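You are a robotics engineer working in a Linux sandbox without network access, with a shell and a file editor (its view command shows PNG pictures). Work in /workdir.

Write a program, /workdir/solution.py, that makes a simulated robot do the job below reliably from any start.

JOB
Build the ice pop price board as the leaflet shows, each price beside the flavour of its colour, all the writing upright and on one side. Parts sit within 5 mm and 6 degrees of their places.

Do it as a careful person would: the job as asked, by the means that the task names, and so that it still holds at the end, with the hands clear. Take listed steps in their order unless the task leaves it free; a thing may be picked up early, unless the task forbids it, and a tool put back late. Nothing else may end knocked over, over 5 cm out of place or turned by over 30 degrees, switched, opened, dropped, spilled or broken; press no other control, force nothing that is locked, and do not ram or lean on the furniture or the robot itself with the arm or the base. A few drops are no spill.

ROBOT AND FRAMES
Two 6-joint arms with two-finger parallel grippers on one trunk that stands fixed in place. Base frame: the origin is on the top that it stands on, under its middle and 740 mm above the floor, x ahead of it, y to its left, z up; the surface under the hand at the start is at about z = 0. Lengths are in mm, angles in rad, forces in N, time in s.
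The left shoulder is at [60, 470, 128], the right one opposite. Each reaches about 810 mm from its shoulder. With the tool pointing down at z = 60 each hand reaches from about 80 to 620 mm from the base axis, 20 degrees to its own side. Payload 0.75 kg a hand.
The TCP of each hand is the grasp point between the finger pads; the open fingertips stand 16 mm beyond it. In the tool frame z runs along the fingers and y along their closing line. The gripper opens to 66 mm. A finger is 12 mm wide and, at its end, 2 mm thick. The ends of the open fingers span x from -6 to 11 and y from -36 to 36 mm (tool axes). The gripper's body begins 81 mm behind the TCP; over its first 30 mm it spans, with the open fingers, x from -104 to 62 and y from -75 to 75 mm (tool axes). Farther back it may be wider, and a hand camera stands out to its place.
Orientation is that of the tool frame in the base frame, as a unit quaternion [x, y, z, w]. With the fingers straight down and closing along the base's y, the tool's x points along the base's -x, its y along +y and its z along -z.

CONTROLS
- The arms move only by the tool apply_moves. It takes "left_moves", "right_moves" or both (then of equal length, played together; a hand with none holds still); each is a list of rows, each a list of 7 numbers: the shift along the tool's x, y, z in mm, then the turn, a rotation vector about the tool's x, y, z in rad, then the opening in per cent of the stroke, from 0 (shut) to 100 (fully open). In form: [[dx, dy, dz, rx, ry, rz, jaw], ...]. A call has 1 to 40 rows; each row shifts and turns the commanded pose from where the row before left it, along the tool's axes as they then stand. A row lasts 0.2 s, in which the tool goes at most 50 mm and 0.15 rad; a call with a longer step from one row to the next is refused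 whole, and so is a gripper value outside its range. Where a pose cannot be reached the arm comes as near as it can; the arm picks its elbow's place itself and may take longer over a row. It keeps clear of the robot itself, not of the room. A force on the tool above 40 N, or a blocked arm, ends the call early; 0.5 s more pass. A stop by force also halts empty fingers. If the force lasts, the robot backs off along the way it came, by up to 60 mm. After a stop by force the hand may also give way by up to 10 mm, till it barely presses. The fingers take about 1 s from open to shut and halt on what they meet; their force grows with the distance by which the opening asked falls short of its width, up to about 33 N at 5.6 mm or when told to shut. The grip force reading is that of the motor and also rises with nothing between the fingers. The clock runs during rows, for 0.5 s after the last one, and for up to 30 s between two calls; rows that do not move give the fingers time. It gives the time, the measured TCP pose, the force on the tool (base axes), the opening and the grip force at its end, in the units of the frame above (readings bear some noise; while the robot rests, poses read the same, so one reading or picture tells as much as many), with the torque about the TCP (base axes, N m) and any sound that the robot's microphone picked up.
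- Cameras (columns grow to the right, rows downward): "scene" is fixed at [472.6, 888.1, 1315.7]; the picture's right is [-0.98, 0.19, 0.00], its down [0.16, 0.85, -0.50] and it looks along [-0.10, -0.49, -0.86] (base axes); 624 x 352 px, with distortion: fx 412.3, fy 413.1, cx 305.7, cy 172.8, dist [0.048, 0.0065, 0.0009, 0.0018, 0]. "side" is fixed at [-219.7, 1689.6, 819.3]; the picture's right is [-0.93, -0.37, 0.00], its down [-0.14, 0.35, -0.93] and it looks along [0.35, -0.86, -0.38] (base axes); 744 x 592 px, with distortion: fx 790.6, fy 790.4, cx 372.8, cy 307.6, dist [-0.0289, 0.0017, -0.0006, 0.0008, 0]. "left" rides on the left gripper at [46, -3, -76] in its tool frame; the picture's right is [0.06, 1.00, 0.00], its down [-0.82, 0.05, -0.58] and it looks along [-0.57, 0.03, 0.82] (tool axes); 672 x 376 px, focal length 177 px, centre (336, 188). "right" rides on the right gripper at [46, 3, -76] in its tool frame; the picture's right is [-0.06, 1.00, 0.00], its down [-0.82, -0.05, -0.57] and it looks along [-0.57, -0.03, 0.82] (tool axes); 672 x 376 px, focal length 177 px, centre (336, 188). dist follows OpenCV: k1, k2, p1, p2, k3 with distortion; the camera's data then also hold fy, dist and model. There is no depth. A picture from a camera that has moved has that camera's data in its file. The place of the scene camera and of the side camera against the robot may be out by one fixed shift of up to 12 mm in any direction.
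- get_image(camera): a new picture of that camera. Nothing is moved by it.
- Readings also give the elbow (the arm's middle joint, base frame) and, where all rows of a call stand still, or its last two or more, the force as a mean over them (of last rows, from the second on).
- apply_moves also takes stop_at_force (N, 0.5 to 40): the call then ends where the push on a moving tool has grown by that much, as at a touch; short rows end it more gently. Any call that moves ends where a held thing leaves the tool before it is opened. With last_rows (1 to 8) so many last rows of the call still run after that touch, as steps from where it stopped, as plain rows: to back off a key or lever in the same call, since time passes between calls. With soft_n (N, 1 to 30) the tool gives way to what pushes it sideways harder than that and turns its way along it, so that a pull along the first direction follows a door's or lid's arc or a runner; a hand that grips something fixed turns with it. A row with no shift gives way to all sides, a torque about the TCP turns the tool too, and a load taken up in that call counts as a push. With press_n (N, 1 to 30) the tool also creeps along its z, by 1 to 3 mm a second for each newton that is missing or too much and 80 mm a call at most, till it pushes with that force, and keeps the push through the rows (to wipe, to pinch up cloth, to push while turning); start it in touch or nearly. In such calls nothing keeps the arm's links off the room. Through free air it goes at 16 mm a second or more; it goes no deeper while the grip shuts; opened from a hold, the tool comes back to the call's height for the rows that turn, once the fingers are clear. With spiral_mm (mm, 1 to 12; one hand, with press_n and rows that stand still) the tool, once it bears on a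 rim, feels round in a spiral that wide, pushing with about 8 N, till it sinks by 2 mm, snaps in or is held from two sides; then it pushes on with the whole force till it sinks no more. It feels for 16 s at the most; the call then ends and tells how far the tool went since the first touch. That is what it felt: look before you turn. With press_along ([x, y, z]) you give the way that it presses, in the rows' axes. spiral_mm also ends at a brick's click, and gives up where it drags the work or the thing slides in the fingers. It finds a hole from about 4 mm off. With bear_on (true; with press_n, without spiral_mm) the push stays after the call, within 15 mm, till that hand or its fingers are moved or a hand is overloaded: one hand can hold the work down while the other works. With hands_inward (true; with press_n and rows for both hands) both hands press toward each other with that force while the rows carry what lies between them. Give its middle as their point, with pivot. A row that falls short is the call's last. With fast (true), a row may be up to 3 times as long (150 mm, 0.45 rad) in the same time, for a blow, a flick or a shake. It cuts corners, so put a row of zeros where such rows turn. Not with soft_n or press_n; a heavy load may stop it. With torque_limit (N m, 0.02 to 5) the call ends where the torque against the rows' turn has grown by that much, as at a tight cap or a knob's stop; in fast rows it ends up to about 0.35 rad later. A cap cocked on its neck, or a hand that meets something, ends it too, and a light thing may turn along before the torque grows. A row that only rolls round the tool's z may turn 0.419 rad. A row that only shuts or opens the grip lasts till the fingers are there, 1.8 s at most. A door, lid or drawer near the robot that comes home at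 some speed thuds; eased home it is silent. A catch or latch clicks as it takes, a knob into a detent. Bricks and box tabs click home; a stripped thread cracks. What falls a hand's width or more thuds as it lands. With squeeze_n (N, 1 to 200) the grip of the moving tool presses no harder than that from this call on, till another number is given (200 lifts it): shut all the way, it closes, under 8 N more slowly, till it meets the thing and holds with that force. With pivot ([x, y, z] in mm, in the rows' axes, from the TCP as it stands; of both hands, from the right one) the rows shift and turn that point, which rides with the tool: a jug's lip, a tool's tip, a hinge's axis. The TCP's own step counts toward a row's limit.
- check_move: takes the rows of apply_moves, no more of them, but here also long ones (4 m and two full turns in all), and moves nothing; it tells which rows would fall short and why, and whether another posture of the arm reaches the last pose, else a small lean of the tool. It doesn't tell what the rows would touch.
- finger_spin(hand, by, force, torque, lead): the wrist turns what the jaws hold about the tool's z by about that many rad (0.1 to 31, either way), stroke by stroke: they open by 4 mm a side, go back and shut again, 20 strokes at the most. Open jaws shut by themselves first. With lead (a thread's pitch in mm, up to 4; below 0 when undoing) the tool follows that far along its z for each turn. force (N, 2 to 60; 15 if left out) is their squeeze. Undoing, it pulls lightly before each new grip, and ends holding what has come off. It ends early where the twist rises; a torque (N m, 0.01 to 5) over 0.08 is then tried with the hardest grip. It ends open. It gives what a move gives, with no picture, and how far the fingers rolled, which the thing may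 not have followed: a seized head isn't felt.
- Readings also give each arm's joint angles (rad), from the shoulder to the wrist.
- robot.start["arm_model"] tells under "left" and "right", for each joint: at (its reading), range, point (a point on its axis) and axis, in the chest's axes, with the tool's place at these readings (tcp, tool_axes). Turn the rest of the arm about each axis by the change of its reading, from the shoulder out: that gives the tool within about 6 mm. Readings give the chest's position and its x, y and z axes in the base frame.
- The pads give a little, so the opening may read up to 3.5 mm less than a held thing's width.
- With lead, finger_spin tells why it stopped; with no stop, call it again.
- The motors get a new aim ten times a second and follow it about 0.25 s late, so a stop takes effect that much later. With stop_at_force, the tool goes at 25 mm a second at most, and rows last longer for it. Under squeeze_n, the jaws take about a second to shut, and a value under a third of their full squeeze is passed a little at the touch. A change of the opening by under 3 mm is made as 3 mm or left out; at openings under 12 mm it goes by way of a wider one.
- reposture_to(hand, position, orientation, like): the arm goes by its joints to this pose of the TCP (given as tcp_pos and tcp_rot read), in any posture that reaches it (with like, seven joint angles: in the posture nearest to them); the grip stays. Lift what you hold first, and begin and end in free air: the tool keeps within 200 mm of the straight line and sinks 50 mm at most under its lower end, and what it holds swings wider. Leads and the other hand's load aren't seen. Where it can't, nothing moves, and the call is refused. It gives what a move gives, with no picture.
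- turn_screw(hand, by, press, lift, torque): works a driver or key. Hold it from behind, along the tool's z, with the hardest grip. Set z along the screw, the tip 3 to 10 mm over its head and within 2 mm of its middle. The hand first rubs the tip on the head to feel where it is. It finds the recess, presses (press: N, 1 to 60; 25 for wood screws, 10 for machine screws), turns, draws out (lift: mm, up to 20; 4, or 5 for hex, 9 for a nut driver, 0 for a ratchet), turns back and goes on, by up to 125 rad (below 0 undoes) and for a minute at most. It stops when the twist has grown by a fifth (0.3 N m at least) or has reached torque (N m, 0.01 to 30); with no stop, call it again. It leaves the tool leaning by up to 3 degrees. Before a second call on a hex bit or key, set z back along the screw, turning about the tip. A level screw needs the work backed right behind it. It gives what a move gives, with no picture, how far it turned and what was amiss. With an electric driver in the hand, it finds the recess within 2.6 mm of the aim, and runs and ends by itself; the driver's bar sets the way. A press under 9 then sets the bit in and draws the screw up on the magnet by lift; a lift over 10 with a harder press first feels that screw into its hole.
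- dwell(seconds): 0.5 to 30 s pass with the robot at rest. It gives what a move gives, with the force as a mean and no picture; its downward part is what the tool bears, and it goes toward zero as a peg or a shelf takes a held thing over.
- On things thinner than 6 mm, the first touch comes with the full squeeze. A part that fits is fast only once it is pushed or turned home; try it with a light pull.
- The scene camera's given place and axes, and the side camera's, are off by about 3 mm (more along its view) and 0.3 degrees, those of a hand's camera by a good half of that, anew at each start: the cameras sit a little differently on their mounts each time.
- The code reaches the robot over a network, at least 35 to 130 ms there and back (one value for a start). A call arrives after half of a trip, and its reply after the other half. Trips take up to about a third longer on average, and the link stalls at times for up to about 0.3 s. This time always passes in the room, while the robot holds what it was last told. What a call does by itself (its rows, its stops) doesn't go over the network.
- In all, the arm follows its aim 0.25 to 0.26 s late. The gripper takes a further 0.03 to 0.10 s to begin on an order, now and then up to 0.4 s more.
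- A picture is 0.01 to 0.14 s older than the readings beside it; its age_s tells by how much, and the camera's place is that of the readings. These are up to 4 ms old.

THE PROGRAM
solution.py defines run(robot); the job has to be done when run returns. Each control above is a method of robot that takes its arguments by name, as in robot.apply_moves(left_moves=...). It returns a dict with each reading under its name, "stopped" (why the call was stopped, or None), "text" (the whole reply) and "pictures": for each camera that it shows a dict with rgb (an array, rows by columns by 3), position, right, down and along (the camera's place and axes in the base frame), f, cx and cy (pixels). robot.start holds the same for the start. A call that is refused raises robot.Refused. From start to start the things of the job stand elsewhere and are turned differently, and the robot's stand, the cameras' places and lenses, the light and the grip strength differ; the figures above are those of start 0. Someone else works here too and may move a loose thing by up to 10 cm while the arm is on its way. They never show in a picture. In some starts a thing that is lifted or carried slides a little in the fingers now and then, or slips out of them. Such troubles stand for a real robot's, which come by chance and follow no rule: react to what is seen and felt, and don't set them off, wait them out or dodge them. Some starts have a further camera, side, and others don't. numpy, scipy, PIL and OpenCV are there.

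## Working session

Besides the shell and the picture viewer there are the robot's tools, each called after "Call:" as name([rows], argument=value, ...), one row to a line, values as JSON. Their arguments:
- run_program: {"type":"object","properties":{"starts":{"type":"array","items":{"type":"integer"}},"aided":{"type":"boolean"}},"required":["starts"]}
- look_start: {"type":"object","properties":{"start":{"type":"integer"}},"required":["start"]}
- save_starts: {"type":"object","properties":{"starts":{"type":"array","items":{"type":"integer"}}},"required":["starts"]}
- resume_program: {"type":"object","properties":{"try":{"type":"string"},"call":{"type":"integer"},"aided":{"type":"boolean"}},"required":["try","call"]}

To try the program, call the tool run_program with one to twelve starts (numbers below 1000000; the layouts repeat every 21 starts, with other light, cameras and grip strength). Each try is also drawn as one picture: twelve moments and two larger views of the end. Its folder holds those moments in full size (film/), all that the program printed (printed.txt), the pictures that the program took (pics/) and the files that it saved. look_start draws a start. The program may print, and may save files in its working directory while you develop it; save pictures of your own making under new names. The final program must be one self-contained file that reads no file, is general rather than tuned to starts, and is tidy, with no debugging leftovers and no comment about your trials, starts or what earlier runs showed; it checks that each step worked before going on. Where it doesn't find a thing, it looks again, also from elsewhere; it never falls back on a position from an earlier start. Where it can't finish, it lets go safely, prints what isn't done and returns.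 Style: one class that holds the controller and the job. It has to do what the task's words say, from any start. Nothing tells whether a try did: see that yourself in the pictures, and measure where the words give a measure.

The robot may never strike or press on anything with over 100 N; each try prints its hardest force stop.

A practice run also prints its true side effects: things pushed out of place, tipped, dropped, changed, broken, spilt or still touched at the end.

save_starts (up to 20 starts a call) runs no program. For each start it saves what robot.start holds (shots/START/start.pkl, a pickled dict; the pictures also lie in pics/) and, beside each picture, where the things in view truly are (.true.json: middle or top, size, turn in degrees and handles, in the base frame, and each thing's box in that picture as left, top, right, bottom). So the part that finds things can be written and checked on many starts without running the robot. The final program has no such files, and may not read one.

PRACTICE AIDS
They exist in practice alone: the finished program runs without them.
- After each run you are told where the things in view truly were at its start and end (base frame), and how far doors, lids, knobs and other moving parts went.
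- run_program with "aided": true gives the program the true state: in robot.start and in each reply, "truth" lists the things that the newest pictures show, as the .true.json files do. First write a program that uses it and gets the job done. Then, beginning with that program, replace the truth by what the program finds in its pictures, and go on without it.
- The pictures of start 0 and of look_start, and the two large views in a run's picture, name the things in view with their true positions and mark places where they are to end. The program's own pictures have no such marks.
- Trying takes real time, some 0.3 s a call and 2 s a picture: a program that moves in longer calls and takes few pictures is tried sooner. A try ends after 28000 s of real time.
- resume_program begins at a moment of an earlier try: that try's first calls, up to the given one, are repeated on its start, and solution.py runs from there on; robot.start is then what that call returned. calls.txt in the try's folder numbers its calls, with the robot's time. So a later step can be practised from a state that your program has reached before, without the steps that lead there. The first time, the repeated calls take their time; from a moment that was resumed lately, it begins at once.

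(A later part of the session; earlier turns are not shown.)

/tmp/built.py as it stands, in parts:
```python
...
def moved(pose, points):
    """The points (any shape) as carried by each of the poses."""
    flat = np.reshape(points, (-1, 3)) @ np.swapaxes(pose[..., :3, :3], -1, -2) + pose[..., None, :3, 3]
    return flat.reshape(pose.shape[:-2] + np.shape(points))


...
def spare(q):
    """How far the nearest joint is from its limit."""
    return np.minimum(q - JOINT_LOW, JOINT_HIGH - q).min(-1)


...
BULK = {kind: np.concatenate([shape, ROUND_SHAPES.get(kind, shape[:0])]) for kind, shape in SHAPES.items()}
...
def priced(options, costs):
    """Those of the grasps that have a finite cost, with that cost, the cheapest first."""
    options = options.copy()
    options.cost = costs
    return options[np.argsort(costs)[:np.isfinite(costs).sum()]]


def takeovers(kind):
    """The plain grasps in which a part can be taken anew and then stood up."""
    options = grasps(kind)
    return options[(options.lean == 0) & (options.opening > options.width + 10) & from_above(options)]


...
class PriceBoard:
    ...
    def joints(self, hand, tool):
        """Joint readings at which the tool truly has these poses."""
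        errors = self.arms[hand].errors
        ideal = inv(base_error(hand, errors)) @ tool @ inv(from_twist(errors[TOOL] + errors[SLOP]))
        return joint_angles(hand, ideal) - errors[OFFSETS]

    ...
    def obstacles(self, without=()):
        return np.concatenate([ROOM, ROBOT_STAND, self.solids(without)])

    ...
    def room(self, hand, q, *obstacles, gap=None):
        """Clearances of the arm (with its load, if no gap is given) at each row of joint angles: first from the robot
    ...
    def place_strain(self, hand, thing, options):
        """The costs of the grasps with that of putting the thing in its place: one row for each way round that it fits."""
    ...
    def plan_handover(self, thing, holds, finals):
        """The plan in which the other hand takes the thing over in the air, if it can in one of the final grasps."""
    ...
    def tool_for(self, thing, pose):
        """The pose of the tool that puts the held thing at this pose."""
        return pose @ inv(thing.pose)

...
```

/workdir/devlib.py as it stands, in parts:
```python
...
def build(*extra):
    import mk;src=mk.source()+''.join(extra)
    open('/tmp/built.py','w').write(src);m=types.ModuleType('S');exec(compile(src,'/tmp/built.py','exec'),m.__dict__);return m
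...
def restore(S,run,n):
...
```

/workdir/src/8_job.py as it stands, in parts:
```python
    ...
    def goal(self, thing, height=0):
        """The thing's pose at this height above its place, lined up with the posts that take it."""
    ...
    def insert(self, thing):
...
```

View /workdir/v/g.png

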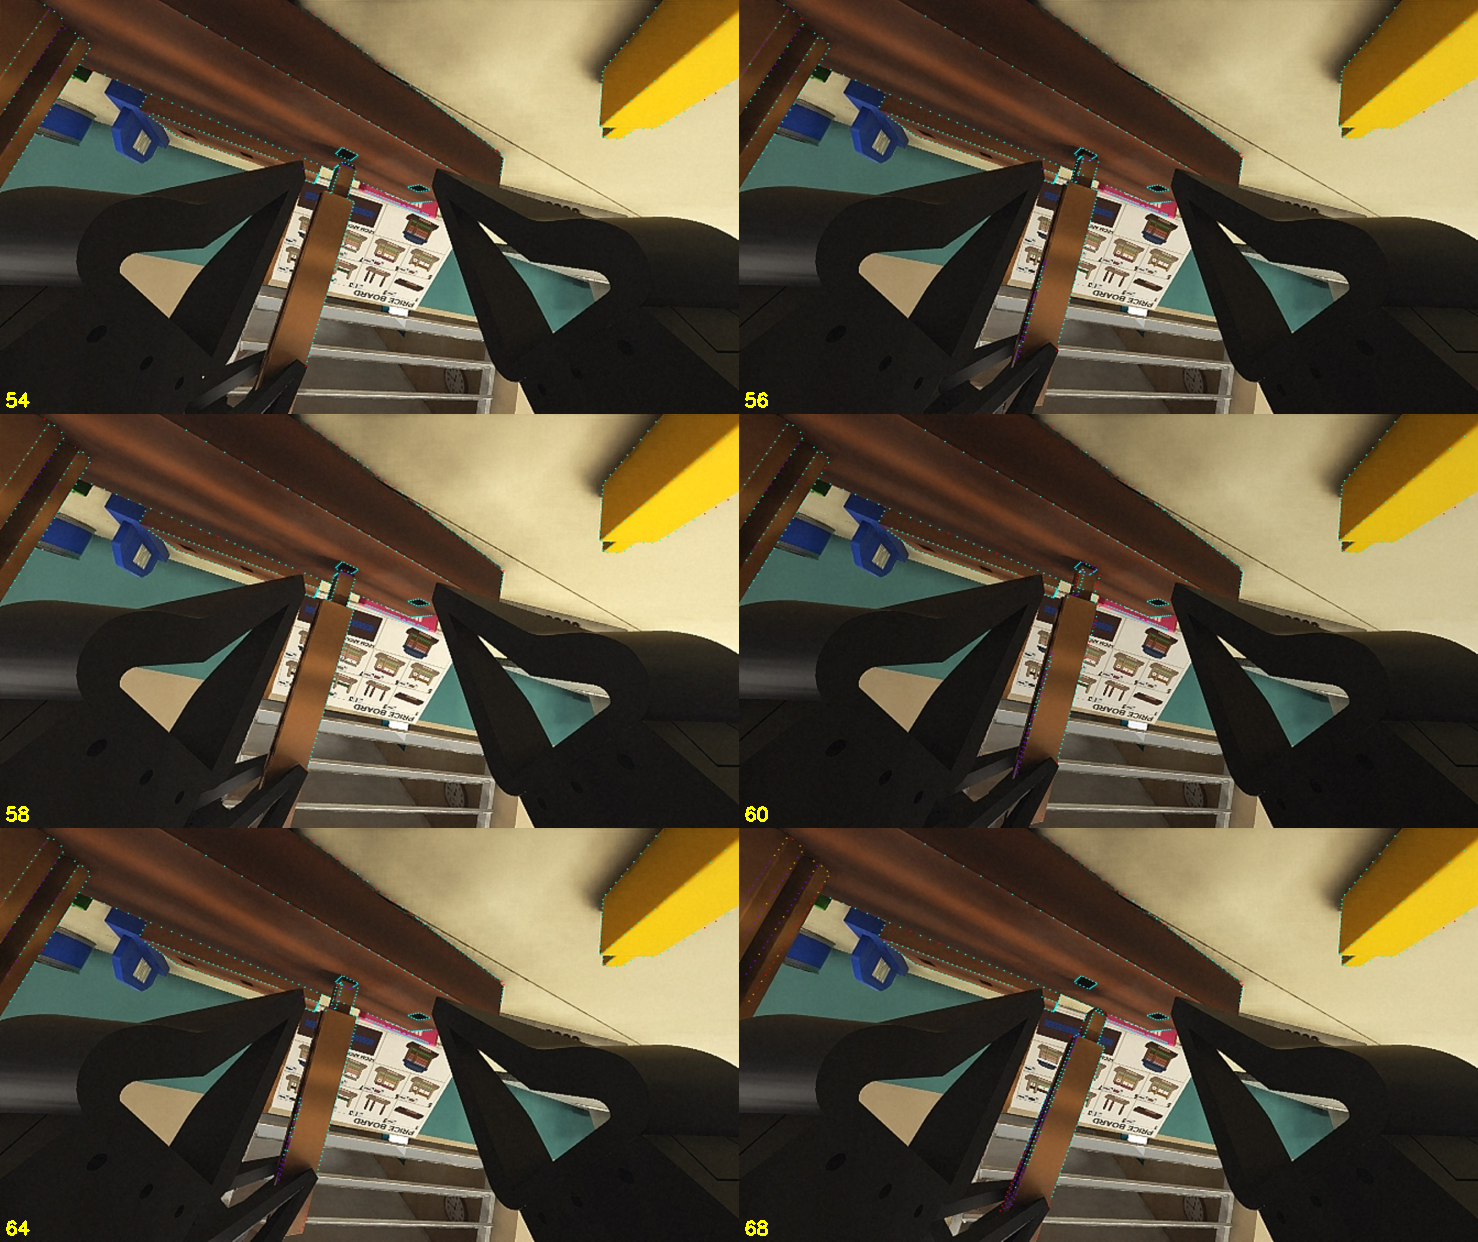

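```bash
cd /workdir && export OMP_NUM_THREADS=1 OPENBLAS_NUM_THREADS=1 && cat > /tmp/t.py <<'E'
import sys;sys.path.insert(0,'/workdir')
from devlib import *
S=build();b=restore(S,'025_start66',69);t=b.by['post 2'];h='right'
for hh in (50,35,20,0):
    T=b.tool_for(t,b.goal(t,hh));q=b.joints(h,T[None])
    print(hh,'room to post 1',b.room(h,q,S.moved(b.posts[0].pose,S.BULK['post']),b.obstacles([b.posts[0]]),gap=24).ravel(),'spare',S.spare(q))
b.failures=[None]
holds={x:b.holds(x,t) for x in S.HANDS};print({k:len(v) for k,v in holds.items()})
o=S.takeovers('post');fin={x:S.priced(o,b.place_strain(x,t,o).min(0)) for x in S.HANDS};print({k:(len(v),v.cost[:3]) for k,v in fin.items()})
print(b.plan_handover(t,holds,fin)[:2])
E
python /tmp/t.py; cat ps.py; python ps.py 017 020 021 025 | tail -40
```

```text
50 room to post 1 [35.  18.2 36. ] spare [0.43]
35 room to post 1 [35.    7.41 36.  ] spare [0.39]
20 room to post 1 [35.    0.28 36.  ] spare [0.35]
0 room to post 1 [35.   -8.79 36.  ] spare [0.3]
{'left': 0, 'right': 1}
{'left': (350, array([0.55, 0.55, 0.63])), 'right': (254, array([1.15, 1.15, 1.15]))}
(inf, None)
import glob,re,sys
for d in sorted(sum((glob.glob('runs/%s_start*'%r) for r in sys.argv[1:]),[])):
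    try: L=open(d+'/log.txt').read().split('\n')
    except: continue
    cur=None;out=[]
    for l in L:
        m=re.search(r'INSERT (.*)',l)
        if m: cur=m.group(1).strip();n=0
        m=re.search(r'mv . (\d+) z \S+ miss (\S+) (\S+) (\S+) ',l)
        if m and cur and int(m.group(1))>=3 and float(m.group(4))>9: n+=1
        if 'LET_GO' in l and cur:
            if cur.startswith(('post','head')): out.append('%s:%d'%(cur[0],n))
            cur=None
    print(d[5:],*out)
017_start31 p:0 p:0 p:0 h:0
017_start32 p:0 p:0 p:0 h:0
017_start35
017_start36 p:0 p:0 p:0 h:0
017_start38
017_start40 p:3 p:0 p:0 h:0
020_start45 p:0 p:0 p:0 h:0
020_start46 p:0 p:0 p:1 h:0
020_start48 p:0 p:0 p:0 h:0
020_start49 p:0 p:0 p:0 h:0
020_start50 p:0 p:0 p:0 h:0
020_start54 p:0 p:0 p:0 h:0
020_start56 p:0 p:0 p:0 h:0
020_start59 p:0 p:0 p:0
021_start44 p:0 p:0 p:0 h:0
021_start47 p:0 p:0 p:0 h:0
021_start51 p:0 p:0 p:0 h:0
021_start52 p:0 p:0 p:0 h:0
021_start53 p:0 p:0 p:0 h:0
021_start55 p:0 p:2 p:0 h:0
021_start57 p:3 p:0 p:0 h:0
021_start59 p:0 p:0 p:1 h:0
025_start58 p:1 p:0 p:0 h:0
025_start61 p:0 p:0 p:0 h:0
025_start63 p:0 p:0 p:0 h:0
025_start64 p:0 p:0 p:0 h:0
025_start65 p:0 p:0 p:0 h:0
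025_start66 p:0 p:4
025_start67 p:1 p:0 p:0 h:0
025_start68 p:0 p:0 p:0 h:0
```

```bash
cd /workdir && wc -l src/*.py && cat src/8_job.py
```

```text
   220 src/1_geometry.py
   119 src/2_parts.py
   300 src/3_pictures.py
   299 src/4_motion.py
   266 src/5_seeing.py
   232 src/6_looking.py
   269 src/7_handling.py
   263 src/8_job.py
    22 src/collect.py
    90 src/dev.py
    21 src/steps.py
    16 src/x_check.py
    30 src/x_drop.py
    31 src/x_exp.py
  2178 total
    # ------------------------------------------------------------ the board

    def seat_of(self, thing):
        """The thing's place in the frame of the foot."""
        if thing.kind == "post":
            return frame((SOCKETS[self.posts.index(thing)], 0, FOOT_TOP))
        if thing.kind == "headboard":
            return frame((0, 0, FOOT_TOP + POST_TOP))
        middle = np.mean(SOCKETS[:2] if thing.kind == "slat" else SOCKETS[1:])
        return frame((middle, 0, FOOT_TOP + ROW_HEIGHT * ROWS.index(thing.colour)))

    def levels(self, thing):
        """Heights above its place: the highest at which the thing may be let go, and that of the first touch."""
        if thing.kind in ENTRY:
            return 0, ENTRY[thing.kind]
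        below = ROW_HEIGHT * ROWS.index(thing.colour)
        return max(0, POST_TOP - 34 - below), PIN_TOP - below

    def goal(self, thing, height=0):
        """The thing's pose at this height above its place, lined up with the posts that take it."""
        pose = raised(self.foot.pose @ self.seat_of(thing), height)
        if thing.kind == "post":
            return pose
        posts = {"slat": self.posts[:2], "tile": self.posts[1:], "headboard": self.posts[::2]}[thing.kind]
        level = min(self.seat_of(thing)[2, 3] - FOOT_TOP + height, POST_TOP)
        first, last = (moved(post.pose, level * Z) for post in posts)
        along = unit((last - first) * (1, 1, 0))
        return from_axes(along, np.cross(Z, along), Z, np.r_[(first + last)[:2] / 2, pose[2, 3]])

    def way_in(self, thing, end):
        """Poses from above the thing's place to where it is well in. A slat or tile has little play, so it comes
        tilted: this end (-1 or 1) goes into its groove and presses that post aside, then the other end comes down."""
        entry = self.levels(thing)[1]
        if thing.kind in ENTRY:
            return np.array([self.goal(thing, height) for height in (entry + 25, entry + 9, entry + 5, 0)])
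        corner = end * SHAPES[thing.kind][0, :, 0].max()
        return np.array([self.goal(thing, entry + height) @ frame((corner + end * shift) * X, lift / 2 / corner * Y) @ frame(-corner * X)
                         for height, shift, lift in TILTED_ENTRY])

    def lag_behind(self, thing, pose):
        """How far the thing is above this pose, at the corner of its underside where that is most."""
        underside = marks(thing.kind)[:4]
        return (moved(self.pose(thing), underside) - moved(pose, underside))[:, 2].max()

    def insert(self, thing):
        hand, grasp = thing.holder, self.arms[thing.holder].grasp
        release, entry = self.levels(thing)
        if self.place_strain(hand, thing, self.holds(hand, thing)).argmin():
            self.turn_frame(thing, HALF_TURN)

        def tools(end):
            return self.tool_for(thing, self.way_in(thing, end))

        def lowest(obstacles):
            """The deepest pose of the tool from which it can let the thing go."""
            poses = self.tool_for(thing, np.array([self.goal(thing, height) for height in np.linspace(release, 0, int(release / 4) + 1)]))
            q = self.joints(hand, poses)
            clear = (self.room(hand, q, obstacles, gap=grasp.width + 14).min(0) > 5) & (spare(q) > 0)
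            return poses[max(0, np.cumprod(clear).sum() - 1)]

        self.attempt = hand, self.tool_for(thing, self.goal(thing))
        costs = {end: self.strain(hand, tools(end)[:4], 0, [0], self.obstacles(), grasp.width).max() for end in (-1, 1)}
        ends = sorted(costs, key=lambda end: costs[end] + end * np.sign(self.seat_of(thing)[0, 3]) * -0.5)
        ends = ends[:1 + int(np.isfinite(costs[ends[1]]))]
        swept = np.array([lowest(self.obstacles())] + [tools(end)[2] for end in ends])
        swept = np.concatenate(self.body(hand, self.joints(hand, swept)))
        self.travel(hand, tools(ends[0])[0], keep_off=swept)
        underside = marks(thing.kind)[:4]
        points = np.vstack([moved(self.goal(thing, height), underside) for height in (entry - 10, entry + 20)])
        self.set_opening(OTHER[hand], STROKE)
        observer = self.face_toward(points, [thing, self.foot] + [post for post in self.posts if post.base is self.foot],
                                    np.outer((-1, 1), self.foot.pose[:3, 1]), max(140, 0.75 * np.ptp(underside)), swept)
        self.loosen(self.foot, doubt_of((0.5, 0.5, 0), (0, 0, 0.003)))
        self.check_grip(thing, observer)
        if self.foot.misses > 1:
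            raise RuntimeError("the foot doesn't show where it was")
        if hangs_by_tips(thing) and not self.failures:
            raise RuntimeError(f"the {thing.name} has slid to the fingertips")
        for end in np.resize(ends, 4):
            self.glide(hand, tools(end)[1])
            self.check_grip(thing, observer)
            self.settle(hand, tools(end)[2], 1.0, 5)
            self.glide(hand, tools(end)[3:], step=7, free=False)
            self.check_grip(thing, observer)
            if self.lag_behind(thing, self.way_in(thing, end)[-1]) < 7:
                break
            self.rise(hand, 36)
        else:
            raise RuntimeError(f"the {thing.name} doesn't go in")
        if thing.kind in ENTRY:
            self.glide(hand, self.tool_for(thing, self.goal(thing, -6)), free=False)
        else:
            self.glide(hand, lowest(np.concatenate([self.obstacles(), self.other_arm(hand)])), free=False)
        thing.base, thing.seat = self.foot, self.seat_of(thing)
        self.let_go(thing, self.goal(thing), DROPPED_DOUBT)

    def is_seated(self, thing):
        if thing.pose is None or thing.holder or self.foot.pose is None:
            return False
        turns = (np.eye(4), HALF_TURN)[:1 + (thing.kind == "post" or not thing.oriented)]
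        misses = twist(inv(self.foot.pose @ self.seat_of(thing)) @ thing.pose @ np.array(turns))
        return ((norm(misses[:, :3], axis=1) < 4.5) & (norm(misses[:, 3:], axis=1) < np.radians(5.5))).any()

    def is_grooved(self, thing):
        """Whether the thing is a slat or tile that is down between its posts, at whatever height and tilt."""
        if thing.kind not in ("slat", "tile") or thing.holder or thing.pose is None or self.foot.pose is None:
            return False
        place, middle = self.foot.pose @ self.seat_of(thing), moved(thing.pose, ROW_HEIGHT / 2 * Z)
        return (abs(place[:3, 1] @ thing.pose[:3, 1]) > 0.95 and norm(middle[:2] - place[:2, 3]) < 15
                and place[2, 3] < middle[2] < FOOT_TOP + POST_TOP - 8)

    def loosen_posts(self):
        """Allows for the posts in the foot to have been pressed apart, or to have come upright again."""
        for post in self.posts:
            if post.base is self.foot and post.pose is not None:
                self.loosen(post, doubt_of(0, 0.025 * Y))

    def push_home(self, thing):
        """Presses the high end of a slat or tile that is stuck between its posts down with the shut fingers. Tells
        whether a hand could get there."""
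        place = self.goal(thing)
        stuck = inv(place) @ thing.pose
        tilt, middle = np.arctan(stuck[2, 0] / stuck[0, 0]), ROW_HEIGHT / 2 * Z
        length = SHAPES[thing.kind][0, :, 0].max()
        tips = [moved(frame(middle + share * (moved(stuck, middle) - middle), -share * tilt * Y),
                      middle + (np.sign(tilt) * (length - 7), 0, gap)) for share, gap in ((1, 10), (1, 0), (0.5, 0), (0, 2))]
        heading, lean, roll = self.random.uniform((-0.5, -1.4, -np.pi), (0.5, 1.4, np.pi), (1500, 3)).T[..., None]
        turns = frame(turn=heading * Z) @ frame(turn=lean * X) @ DOWN @ frame(-11 * Z, roll * Z)
        tools = place @ frame(np.clip(tips, (14 - length, -3, 0), (length - 14, 3, PIN_TOP)))[:, None] @ turns
        costs = {hand: abs(abs(lean[:, 0]) - 0.9) for hand in self.free_hands()}
        for hand, stage in product(costs, tools[::-1]):
            costs[hand] = self.strain(hand, stage, costs[hand], (0, APPROACH), self.obstacles([thing]), 0, -stage[:, :3, 2])
        hand = min(costs, key=lambda hand: costs[hand].min())
        if np.isinf(costs[hand].min()):
            return False
        tools = tools[:, costs[hand].argmin()]
        self.attempt = hand, tools[-1]
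        self.set_opening(hand, 0)
        self.travel(hand, tools[0] @ frame(-APPROACH * Z), keep_off=np.concatenate(self.body(hand, self.joints(hand, tools))))
        self.observe(hand)
        self.glide(hand, tools[0] @ frame(-25 * Z))
        self.settle(hand, tools[0] @ frame(-25 * Z), 2, 3)
        self.glide(hand, tools, step=5, free=False)
        thing.base, thing.seat = self.foot, self.seat_of(thing)
        self.believe(thing, self.foot.pose @ thing.seat, DROPPED_DOUBT)
        self.loosen_posts()
        self.rise(hand, APPROACH, -tools[0, :3, 2])
        self.set_opening(hand, STROKE)
        return True

    def strays(self):
        """The things on the table that have lately not shown where they were."""
        return [thing for thing in self.things if thing.misses and thing.pose is not None and not thing.holder and thing.base is None]

    def withdraw(self):
        """Takes both hands clear of each other and of what is on the table."""
        for hand in self.free_hands():
            if self.room(hand, self.arms[hand].q[None], self.other_arm(hand))[1, 0] < 15:
                self.set_opening(hand, max(self.arms[hand].opening, self.arms[hand].gap + 10))
                self.rise(hand, HANDOVER_WAY, -self.tool(hand)[:3, 2])
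        for hand, arm in self.arms.items():
            for _ in range(7):
                if self.room(hand, arm.q[None], np.concatenate([self.obstacles(), self.unknown()]))[1, 0] < 15:
                    self.rise(hand, 30)

    def install(self, thing):
        """Puts the thing in its place, starting over from wherever it is when a step fails."""
        self.failures = []
        for attempt in range(8):
            self.attempt = None
            try:
                if attempt:
                    self.withdraw()
                    self.loosen_posts()
                for other in self.strays():
                    if other is not thing and other.misses > (0 if attempt else 1):
                        self.locate(other)
                if not thing.holder and (thing.pose is None or thing.misses):
                    self.locate(thing)
                if not self.is_seated(thing):
                    if not (self.is_grooved(thing) and self.push_home(thing)):
                        self.fetch(thing)
                        self.insert(thing)
                    if not (self.examine(thing) and self.is_seated(thing)):
                        thing.misses += 1
                        raise RuntimeError(f"the {thing.name} doesn't show in its place")
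                thing.base, thing.seat = self.foot, self.seat_of(thing)
                return
            except (RuntimeError, self.robot.Refused) as trouble:
                print(trouble)
                self.failures.append(self.attempt)
        raise RuntimeError(f"the {thing.name} can't be put in its place")

    def direct_cost(self, thing, without=()):
        return self.plan_direct(thing, {hand: self.holds(hand, thing, without) for hand in HANDS})[0]

    def assign_posts(self):
        """Orders the posts so that each is within easy reach of a hand that serves its socket."""
        costs, posts = np.zeros((3, 3)), self.posts
        for shift in range(3):
            self.posts = posts[-shift:] + posts[:-shift]
            for socket, post in enumerate(self.posts):
                costs[(socket - shift) % 3, socket] = min(self.direct_cost(post, without=posts), 99)
        self.posts = [posts[index] for index in min(permutations(range(3)), key=lambda order: norm(costs[order, range(3)]))]

    def prepare(self):
        """Finds all the things and the side on which each bears its writing."""
        for hand in HANDS:
            self.synchronise(hand)
        for _ in range(3):
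            if self.clutter is UNSURVEYED:
                self.survey_table()
        if self.foot.pose is None:
            raise RuntimeError("the foot is nowhere to be seen")
        self.locate(self.block)
        for thing in self.pieces + [self.headboard]:
            self.locate(thing)
            self.orient(thing)
        self.assign_posts()

    def assemble(self):
        self.prepare()
        for _ in self.posts:
            waiting = [post for post in self.posts if post.base is not self.foot]
            self.install(min(waiting, key=lambda post: 0 if post.pose is None else self.direct_cost(post)))
        for thing in self.pieces + [self.headboard]:
            self.install(thing)
        self.inspect()

    def inspect(self):
        """Measures the whole board once more from its front, and from nearby what then seems out of place."""
        parts = self.riders(self.foot)
        for thing in parts:
            self.loosen(thing, doubt_of(1, 0.01))
        for x in SOCKETS[::2]:
            self.look_at(moved(self.foot.pose, x / 2 * X + solid(70, 0, (FOOT_TOP, FOOT_TOP + POST_TOP + 40))), parts,
                         -self.foot.pose[:3, 1], 190)
        for thing in parts:
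            if not self.is_seated(thing):
                self.believe(thing, self.foot.pose @ thing.seat, doubt_of(2, 0.03))
                if not self.examine(thing):
                    self.forget(thing)

    def clear_hands(self):
        """Sets down what the hands still hold and takes them away from the board."""
        self.withdraw()
        for arm in self.arms.values():
            if arm.load:
                self.put_aside(arm.load)
        self.park_all()

    def build(self):
        for step in (self.assemble, self.clear_hands, self.clear_hands):
            try:
                step()
            except (RuntimeError, self.robot.Refused) as trouble:
                print(trouble)
        undone = [thing.name for thing in self.posts + self.pieces + [self.headboard] if not self.is_seated(thing)]
        print("Not in place: " + ", ".join(undone) if undone else "The price board is built.")


def run(robot):
    PriceBoard(robot).build()
```

```bash
cd /workdir && cat src/7_handling.py
```

```text
    # ------------------------------------------------------------ planning grasps

    def strain(self, hand, tools, costs, heights, obstacles=None, openings=0, ways=None):
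        """Adds to the costs how hard it is to come to each tool pose from these heights above it, or along these ways;
        infinite where it can't be done. What is like an attempt that has failed costs more."""
        costs = costs + np.zeros(len(tools))
        some = np.nonzero(np.isfinite(costs))[0]
        if not len(some):
            return costs
        for failed in [tool for other, tool in filter(None, self.failures) if other == hand]:
            costs += 8 * np.exp(-norm(twist(inv(failed) @ tools) / (80, 80, 80, 0.5, 0.5, 0.5), axis=1) ** 2)
        ways = upward(tools) if ways is None else ways
        q = self.joints(hand, frame(np.multiply.outer(heights, ways[some])) @ tools[some])
        least = spare(q).min(0)
        costs[some] += np.where(least > 0.04, np.maximum(0.35 - least, 0) * 8, np.inf)
        openings = (openings + np.zeros(len(tools)))[some]
        for opening in set(openings) if obstacles is not None else ():
            near = np.isfinite(costs[some]) & (openings == opening)
            if near.any():
                own, room = self.room(hand, q[:, near].reshape(-1, 6), obstacles, gap=opening).reshape(2, len(heights), -1).min(1)
                tight = np.maximum(8 - room, 0) * 0.4 + np.maximum(30 - own, 0) * 0.2
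                costs[some[near]] += np.where(np.minimum(own, room) > 2.5, tight, np.inf)
        return costs

    def holds(self, hand, thing, without=()):
        """The grasps in which this hand has the thing or can take it."""
        if thing.holder:
            held = np.array([self.arms[thing.holder].grasp], GRASP).view(np.recarray)
            held.tool = inv(thing.pose)
            return priced(held, [0 if hand == thing.holder else np.inf])
        options = grasps(thing.kind, bool(self.failures))
        tools = thing.pose @ options.taking
        sound = (abs(tools[:, 2, 1]) < 0.8) & ((options.lean == 0) | (thing.pose[2, 3] < 60))
        return priced(options, self.strain(hand, tools, np.where(sound, options.cost, np.inf), (0, 15, 35, APPROACH),
                                           self.obstacles(without), options.opening))

    def place_strain(self, hand, thing, options):
        """The costs of the grasps with that of putting the thing in its place: one row for each way round that it fits."""
        (release, entry), rows = self.levels(thing), []
        room = self.obstacles([thing]), options.width + 9
        for turn in (np.eye(4), HALF_TURN)[:1 + (thing.kind == "post")]:
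            tools = self.goal(thing) @ turn @ options.tool
            costs = np.where(from_above(options), options.cost, np.inf)
            costs = self.strain(hand, tools, costs, (release, (release + entry) / 2, entry, entry + 25), *room)
            for depth in (20, 40) if release else ():
                costs += np.isinf(self.strain(hand, tools, costs, [max(0, release - depth)], *room))
            rows.append(costs)
        return np.array(rows)

    def plan_direct(self, thing, holds):
        """A plan is a cost, the hand and grasp to take the thing with, and what is then done with it on the way to its
        place: here nothing."""
        plans = [NO_PLAN]
        for hand, options in holds.items():
            options = priced(options, self.place_strain(hand, thing, options).min(0))
            plans += [(grasp.cost + 25 * hangs_by_tips(thing), hand, grasp, None) for grasp in options[:1]]
        return cheapest(plans)

    def free_spots(self, thing, rest):
        """Poses in which the thing rests in this way on a free part of the table, with room to look at writing that
        hasn't been read."""
        shape = BULK[thing.kind]
        if not self.is_oriented(thing):
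            shape = np.concatenate([shape, [solid(10, (-70, 0), (0, ROW_HEIGHT))]])
        poses = from_twist(self.random.uniform((40, -450, 0, 0, 0, -np.pi), (560, 450, 0, 0, 0, np.pi), (4000, 6))) @ rest
        return poses[separation(moved(poses, shape), self.obstacles([thing])[1:]) > 22][:500]

    def plan_relay(self, thing, holds, finals):
        """The plan in which the thing is stood on the table, to be taken anew in one of the final grasps."""
        def best(entries, poses, obstacles=None):
            costs = np.array([self.strain(hand, poses @ grasp.tool, grasp.cost, (0, 30, APPROACH), obstacles, grasp.width + 16)
                              for hand, grasp in entries])
            return costs.min(0), costs.argmin(0)

        first = [(hand, grasp) for hand, options in holds.items() for grasp in options[from_above(options)][:20]]
        second = [(hand, grasp) for hand, options in finals.items() for grasp in options[:20]]
        if not first or not second or thing.kind == "post":
            return NO_PLAN
        obstacles, poses = self.obstacles([thing]), self.free_spots(thing, np.eye(4))
        if not len(poses):
            return NO_PLAN
        poses = poses[np.argsort(best(first, poses)[0] + best(second, poses)[0])[:40]]
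        (setting, chosen), (taking, _) = (best(leg, poses, obstacles) for leg in (first, second))
        index = (setting + taking).argmin()
        return setting[index] + taking[index] + 5, *first[chosen[index]], partial(self.set_down, thing, poses[index])

    def plan_handover(self, thing, holds, finals):
        """The plan in which the other hand takes the thing over in the air, if it can in one of the final grasps."""
        def swept(tools, gap):
            """The solids of a hand at each of these poses and on its way back from it."""
            return moved(tools, np.concatenate([hand_shape(gap) - back * Z for back in (0, 30)]))

        plans, obstacles = [NO_PLAN], np.concatenate([self.obstacles([thing]), self.unknown()])
        for giver, taker in OTHER.items():
            first = holds[giver][holds[giver].opening > holds[giver].width + 10][:100] if not thing.holder else holds[giver]
            others = takeovers(thing.kind)
            second = np.concatenate([finals[taker][:60], priced(others, others.cost + 12)[:40]]).view(np.recarray)
            takers = swept(second.tool, second.opening.max())
            second.cost += np.where(separation(takers, BULK[thing.kind]) > 4, 0, np.inf)
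            room = np.array([separation(takers, swept(grasp.tool, grasp.width + 10), 16.0) for grasp in first]).reshape(-1, len(second))
            pairs = first.cost[:, None] + second.cost + np.where(room > 5, (16 - room) * 0.5, np.inf)
            tools = frame(self.random.uniform((120, -250, 130), (450, 250, 350), (8000, 3)), self.random.uniform(-3, 3, (8000, 1)) * Z)
            tools = tools @ DOWN @ frame(turn=self.random.normal(size=(8000, 3)) * (0.7, 0.7, 0))
            tools = tools[spare(self.joints(giver, tools)) > 0.2]
            for index in np.argsort(pairs, None)[:min(40, np.isfinite(pairs).sum())]:
                held, grasp = first[index // len(second)], second[index % len(second)]
                poses, costs = tools @ inv(held.tool), pairs.flat[index] + tools[:, 2, 3] / 200
                ends = {giver: tools, taker: poses @ grasp.tool}
                for room in (None, obstacles):
                    for hand, end in ends.items():
                        costs = self.strain(hand, end, costs, (0, HANDOVER_WAY), room, STROKE, -end[:, :3, 2])
                    costs[np.argsort(costs)[60:]] = np.inf
                for best in np.argsort(costs)[:np.isfinite(costs).sum()]:
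                    arms = [self.body(hand, self.joints(hand, end[best])) for hand, end in ends.items()]
                    clearances = [separation(arms[0][None, :4], arms[1]), separation(arms[1][None, :4], arms[0]),
                                  separation(moved(poses[best], BULK[thing.kind])[None], obstacles)]
                    if min(clearances) > 30:
                        plans.append((costs[best] + 10, giver, held, partial(self.hand_over, thing, grasp, poses[best])))
                        break
        return cheapest(plans)

    def plan(self, thing):
        """The best plan for the thing. One whose writing is in doubt is first stood on the table to be looked at."""
        holds, oriented = {hand: self.holds(hand, thing) for hand in HANDS}, self.is_oriented(thing)
        plan = self.plan_direct(thing, holds) if oriented else NO_PLAN
        if plan[0] > 8:
            options = takeovers(thing.kind)
            finals = {hand: priced(options, self.place_strain(hand, thing, options).min(0)) for hand in HANDS}
            plan = cheapest([plan, self.plan_relay(thing, holds, finals)])
            if plan[0] > (20 if oriented else 99):
                plan = cheapest([plan, self.plan_handover(thing, holds, finals)])
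        return plan

    # ------------------------------------------------------------ taking and setting down

    def check_loads(self, stopped):
        for hand, arm in self.arms.items():
            if arm.load and (arm.gap < arm.grasp.width - 4.5 or ("left the tool" in stopped and hand in stopped)):
                thing, arm.load = arm.load, None
                self.forget(thing)
                raise RuntimeError(f"the {thing.name} has slipped out of the {hand} hand")

    def tool_for(self, thing, pose):
        """The pose of the tool that puts the held thing at this pose."""
        return pose @ inv(thing.pose)

    def rise(self, hand, height, way=Z):
        """Moves the tool straight up, or along the given way, as far as the arm reaches."""
        tools = frame(np.outer(np.linspace(0, height, 11), way)) @ self.tool(hand)
        reached = np.cumprod(spare(self.joints(hand, tools)) > -0.06).sum()
        self.glide(hand, tools[max(0, reached - 1)], free=False)

    def close_on(self, hand, thing, grasp):
        """Shuts the fingers on the thing and makes it this hand's load."""
        arm, miss = self.arms[hand], twist(inv(self.pose(thing) @ grasp.taking) @ self.tool(hand))
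        self.set_opening(hand, 0)
        if not grasp.width - 4 < arm.gap < grasp.width + 3:
            thing.misses += 1
            self.set_opening(hand, max(grasp.opening, min(arm.gap + 8, STROKE)))
            raise RuntimeError(f"the fingers didn't close on the {thing.name} as they should")
        if thing.holder:
            self.arms[thing.holder].load = None
        thing.holder, thing.base, arm.load, arm.grasp = hand, None, thing, grasp

        # The fingers centre the thing and line it up with their pads.
        hold = grasp.tool @ from_twist(miss * (1, 0, 1, 0, 1, 0))
        self.believe(thing, inv(hold), doubt_of((1.5, 0.3, 1.5), (0.008, 0.03, 0.008), hold))

    def pick(self, hand, thing, grasp):
        def tool(height):
            return frame(height * way) @ thing.pose @ grasp.taking

        way = upward(thing.pose @ grasp.taking)
        self.attempt = hand, tool(0)
        self.set_opening(hand, grasp.opening)
        self.travel(hand, tool(APPROACH), keep_off=self.body(hand, self.joints(hand, tool(0))))
        self.loosen(thing, doubt_of((1, 1, 0), (0, 0, 0.01), table_axes(thing.pose)))
        if thing.name not in self.observe(hand).confirmed:
            thing.misses += 1
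            raise RuntimeError(f"the {thing.name} doesn't show where it was")
        if not self.failures and any(norm(other.pose[:3, 3] - tool(0)[:3, 3]) < 200 for other in self.strays()):
            raise RuntimeError(f"something near the {thing.name} doesn't show where it was")
        self.glide(hand, tool(34))
        if self.settle(hand, tool(34), 1.8, 3) > 6:
            raise RuntimeError(f"the {hand} hand doesn't get to the {thing.name}")
        if not self.glide(hand, tool(0), free=False) and self.miss(hand, tool(0)) > 5:
            raise RuntimeError(f"the {hand} hand doesn't reach the {thing.name} in this way")
        if self.miss(hand, tool(0)) > 12 or self.settle(hand, tool(0), 2.5, 1, free=False) > 7:
            thing.misses += 1
            raise RuntimeError(f"something keeps the {hand} hand off the {thing.name}")
        self.close_on(hand, thing, grasp)
        self.rise(hand, LIFT, way)

    def check_grip(self, thing, observer=None):
        """Measures how the thing lies in the fingers, in which it may have slid."""
        hands = [hand for hand in (observer, thing.holder) if hand]
        for doubt in (1, 3, 8):
            self.loosen(thing, doubt_of(np.array([1.5, 0.05, 1.5]) * doubt, np.array([0.002, 0.03, 0.002]) * doubt, inv(thing.pose)))
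            thing.misses = 0
            if any([thing.name in self.observe(hand).confirmed for hand in hands]) and not thing.misses:
                return
        if thing.misses >= len(hands):
            raise RuntimeError(f"the {thing.name} doesn't show in the hand as it should")

    def let_go(self, thing, pose, doubt):
        """Opens the hand and lifts it off the thing, which is then expected at this pose."""
        hand, arm = thing.holder, self.arms[thing.holder]
        thing.holder = arm.load = None
        self.believe(thing, pose, doubt)
        self.set_opening(hand, arm.grasp.width + 14)
        self.rise(hand, max(60, (FOOT_TOP + PIN_TOP + 45 - self.tool(hand)[2, 3]) * (thing.base is not None)))

    def set_down(self, thing, pose):
        hand, tool = thing.holder, self.tool_for(thing, pose)
        self.attempt = hand, tool
        self.travel(hand, raised(tool, APPROACH), keep_off=self.body(hand, self.joints(hand, tool)))
        self.check_grip(thing)
        tool = self.tool_for(thing, pose)
        self.glide(hand, raised(tool, 8))
        self.settle(hand, raised(tool, 8), 2, 2)
        self.glide(hand, raised(tool, -1), free=False)
        self.let_go(thing, pose, STANDING_DOUBT)
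        self.locate(thing)

    def hand_over(self, thing, grasp, pose):
        """Holds the thing at this pose, where the other hand takes it in the given grasp."""
        def tool(back):
            return self.pose(thing) @ grasp.tool @ frame(-back * Z)

        giver, taker = thing.holder, OTHER[thing.holder]
        self.attempt = taker, pose @ grasp.tool
        self.set_opening(taker, grasp.opening)
        self.travel(giver, self.tool_for(thing, pose), keep_off=self.body(giver, self.joints(giver, self.tool_for(thing, pose))))
        if not self.go(taker, self.joints(taker, tool(HANDOVER_WAY))):
            raise RuntimeError(f"no free way for the {taker} arm")
        self.check_grip(thing, taker)
        self.glide(taker, tool(35))
        self.check_grip(thing, taker)
        if self.settle(taker, tool(30), 1.5, 4) > 5:
            raise RuntimeError(f"the {taker} hand doesn't get to the {thing.name}")
        self.glide(taker, tool(0), free=False)
        self.settle(taker, tool(0), 2, 2, free=False)
        self.close_on(taker, thing, grasp)
        self.set_opening(giver, self.arms[giver].grasp.width + 10)
        self.rise(giver, HANDOVER_WAY, -self.tool(giver)[:3, 2])
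        self.check_grip(thing, giver)

    def put_aside(self, thing):
        """Sets the held thing down on a free part of the table, in any way in which it rests."""
        poses = np.concatenate([self.free_spots(thing, rest) for rest in RESTS[thing.kind]])
        costs = self.strain(thing.holder, self.tool_for(thing, poses), 0, (0, 30, APPROACH), self.obstacles(), STROKE)
        if not np.isfinite(costs).any():
            raise RuntimeError(f"there is no room to set the {thing.name} down")
        self.set_down(thing, poses[costs.argmin()])

    def fetch(self, thing):
        """Gets the thing into a hand, held so that it can be put in its place."""
        for _ in range(7):
            if thing.kind in WRITING_FIELD and not thing.holder:
                self.orient(thing)
            cost, hand, grasp, detour = self.plan(thing)
            if np.isinf(cost):
                break
            if not thing.holder:
                self.pick(hand, thing, grasp)
            if not detour:
                return
            detour()
        raise RuntimeError(f"no grasp takes the {thing.name} to its place")
```

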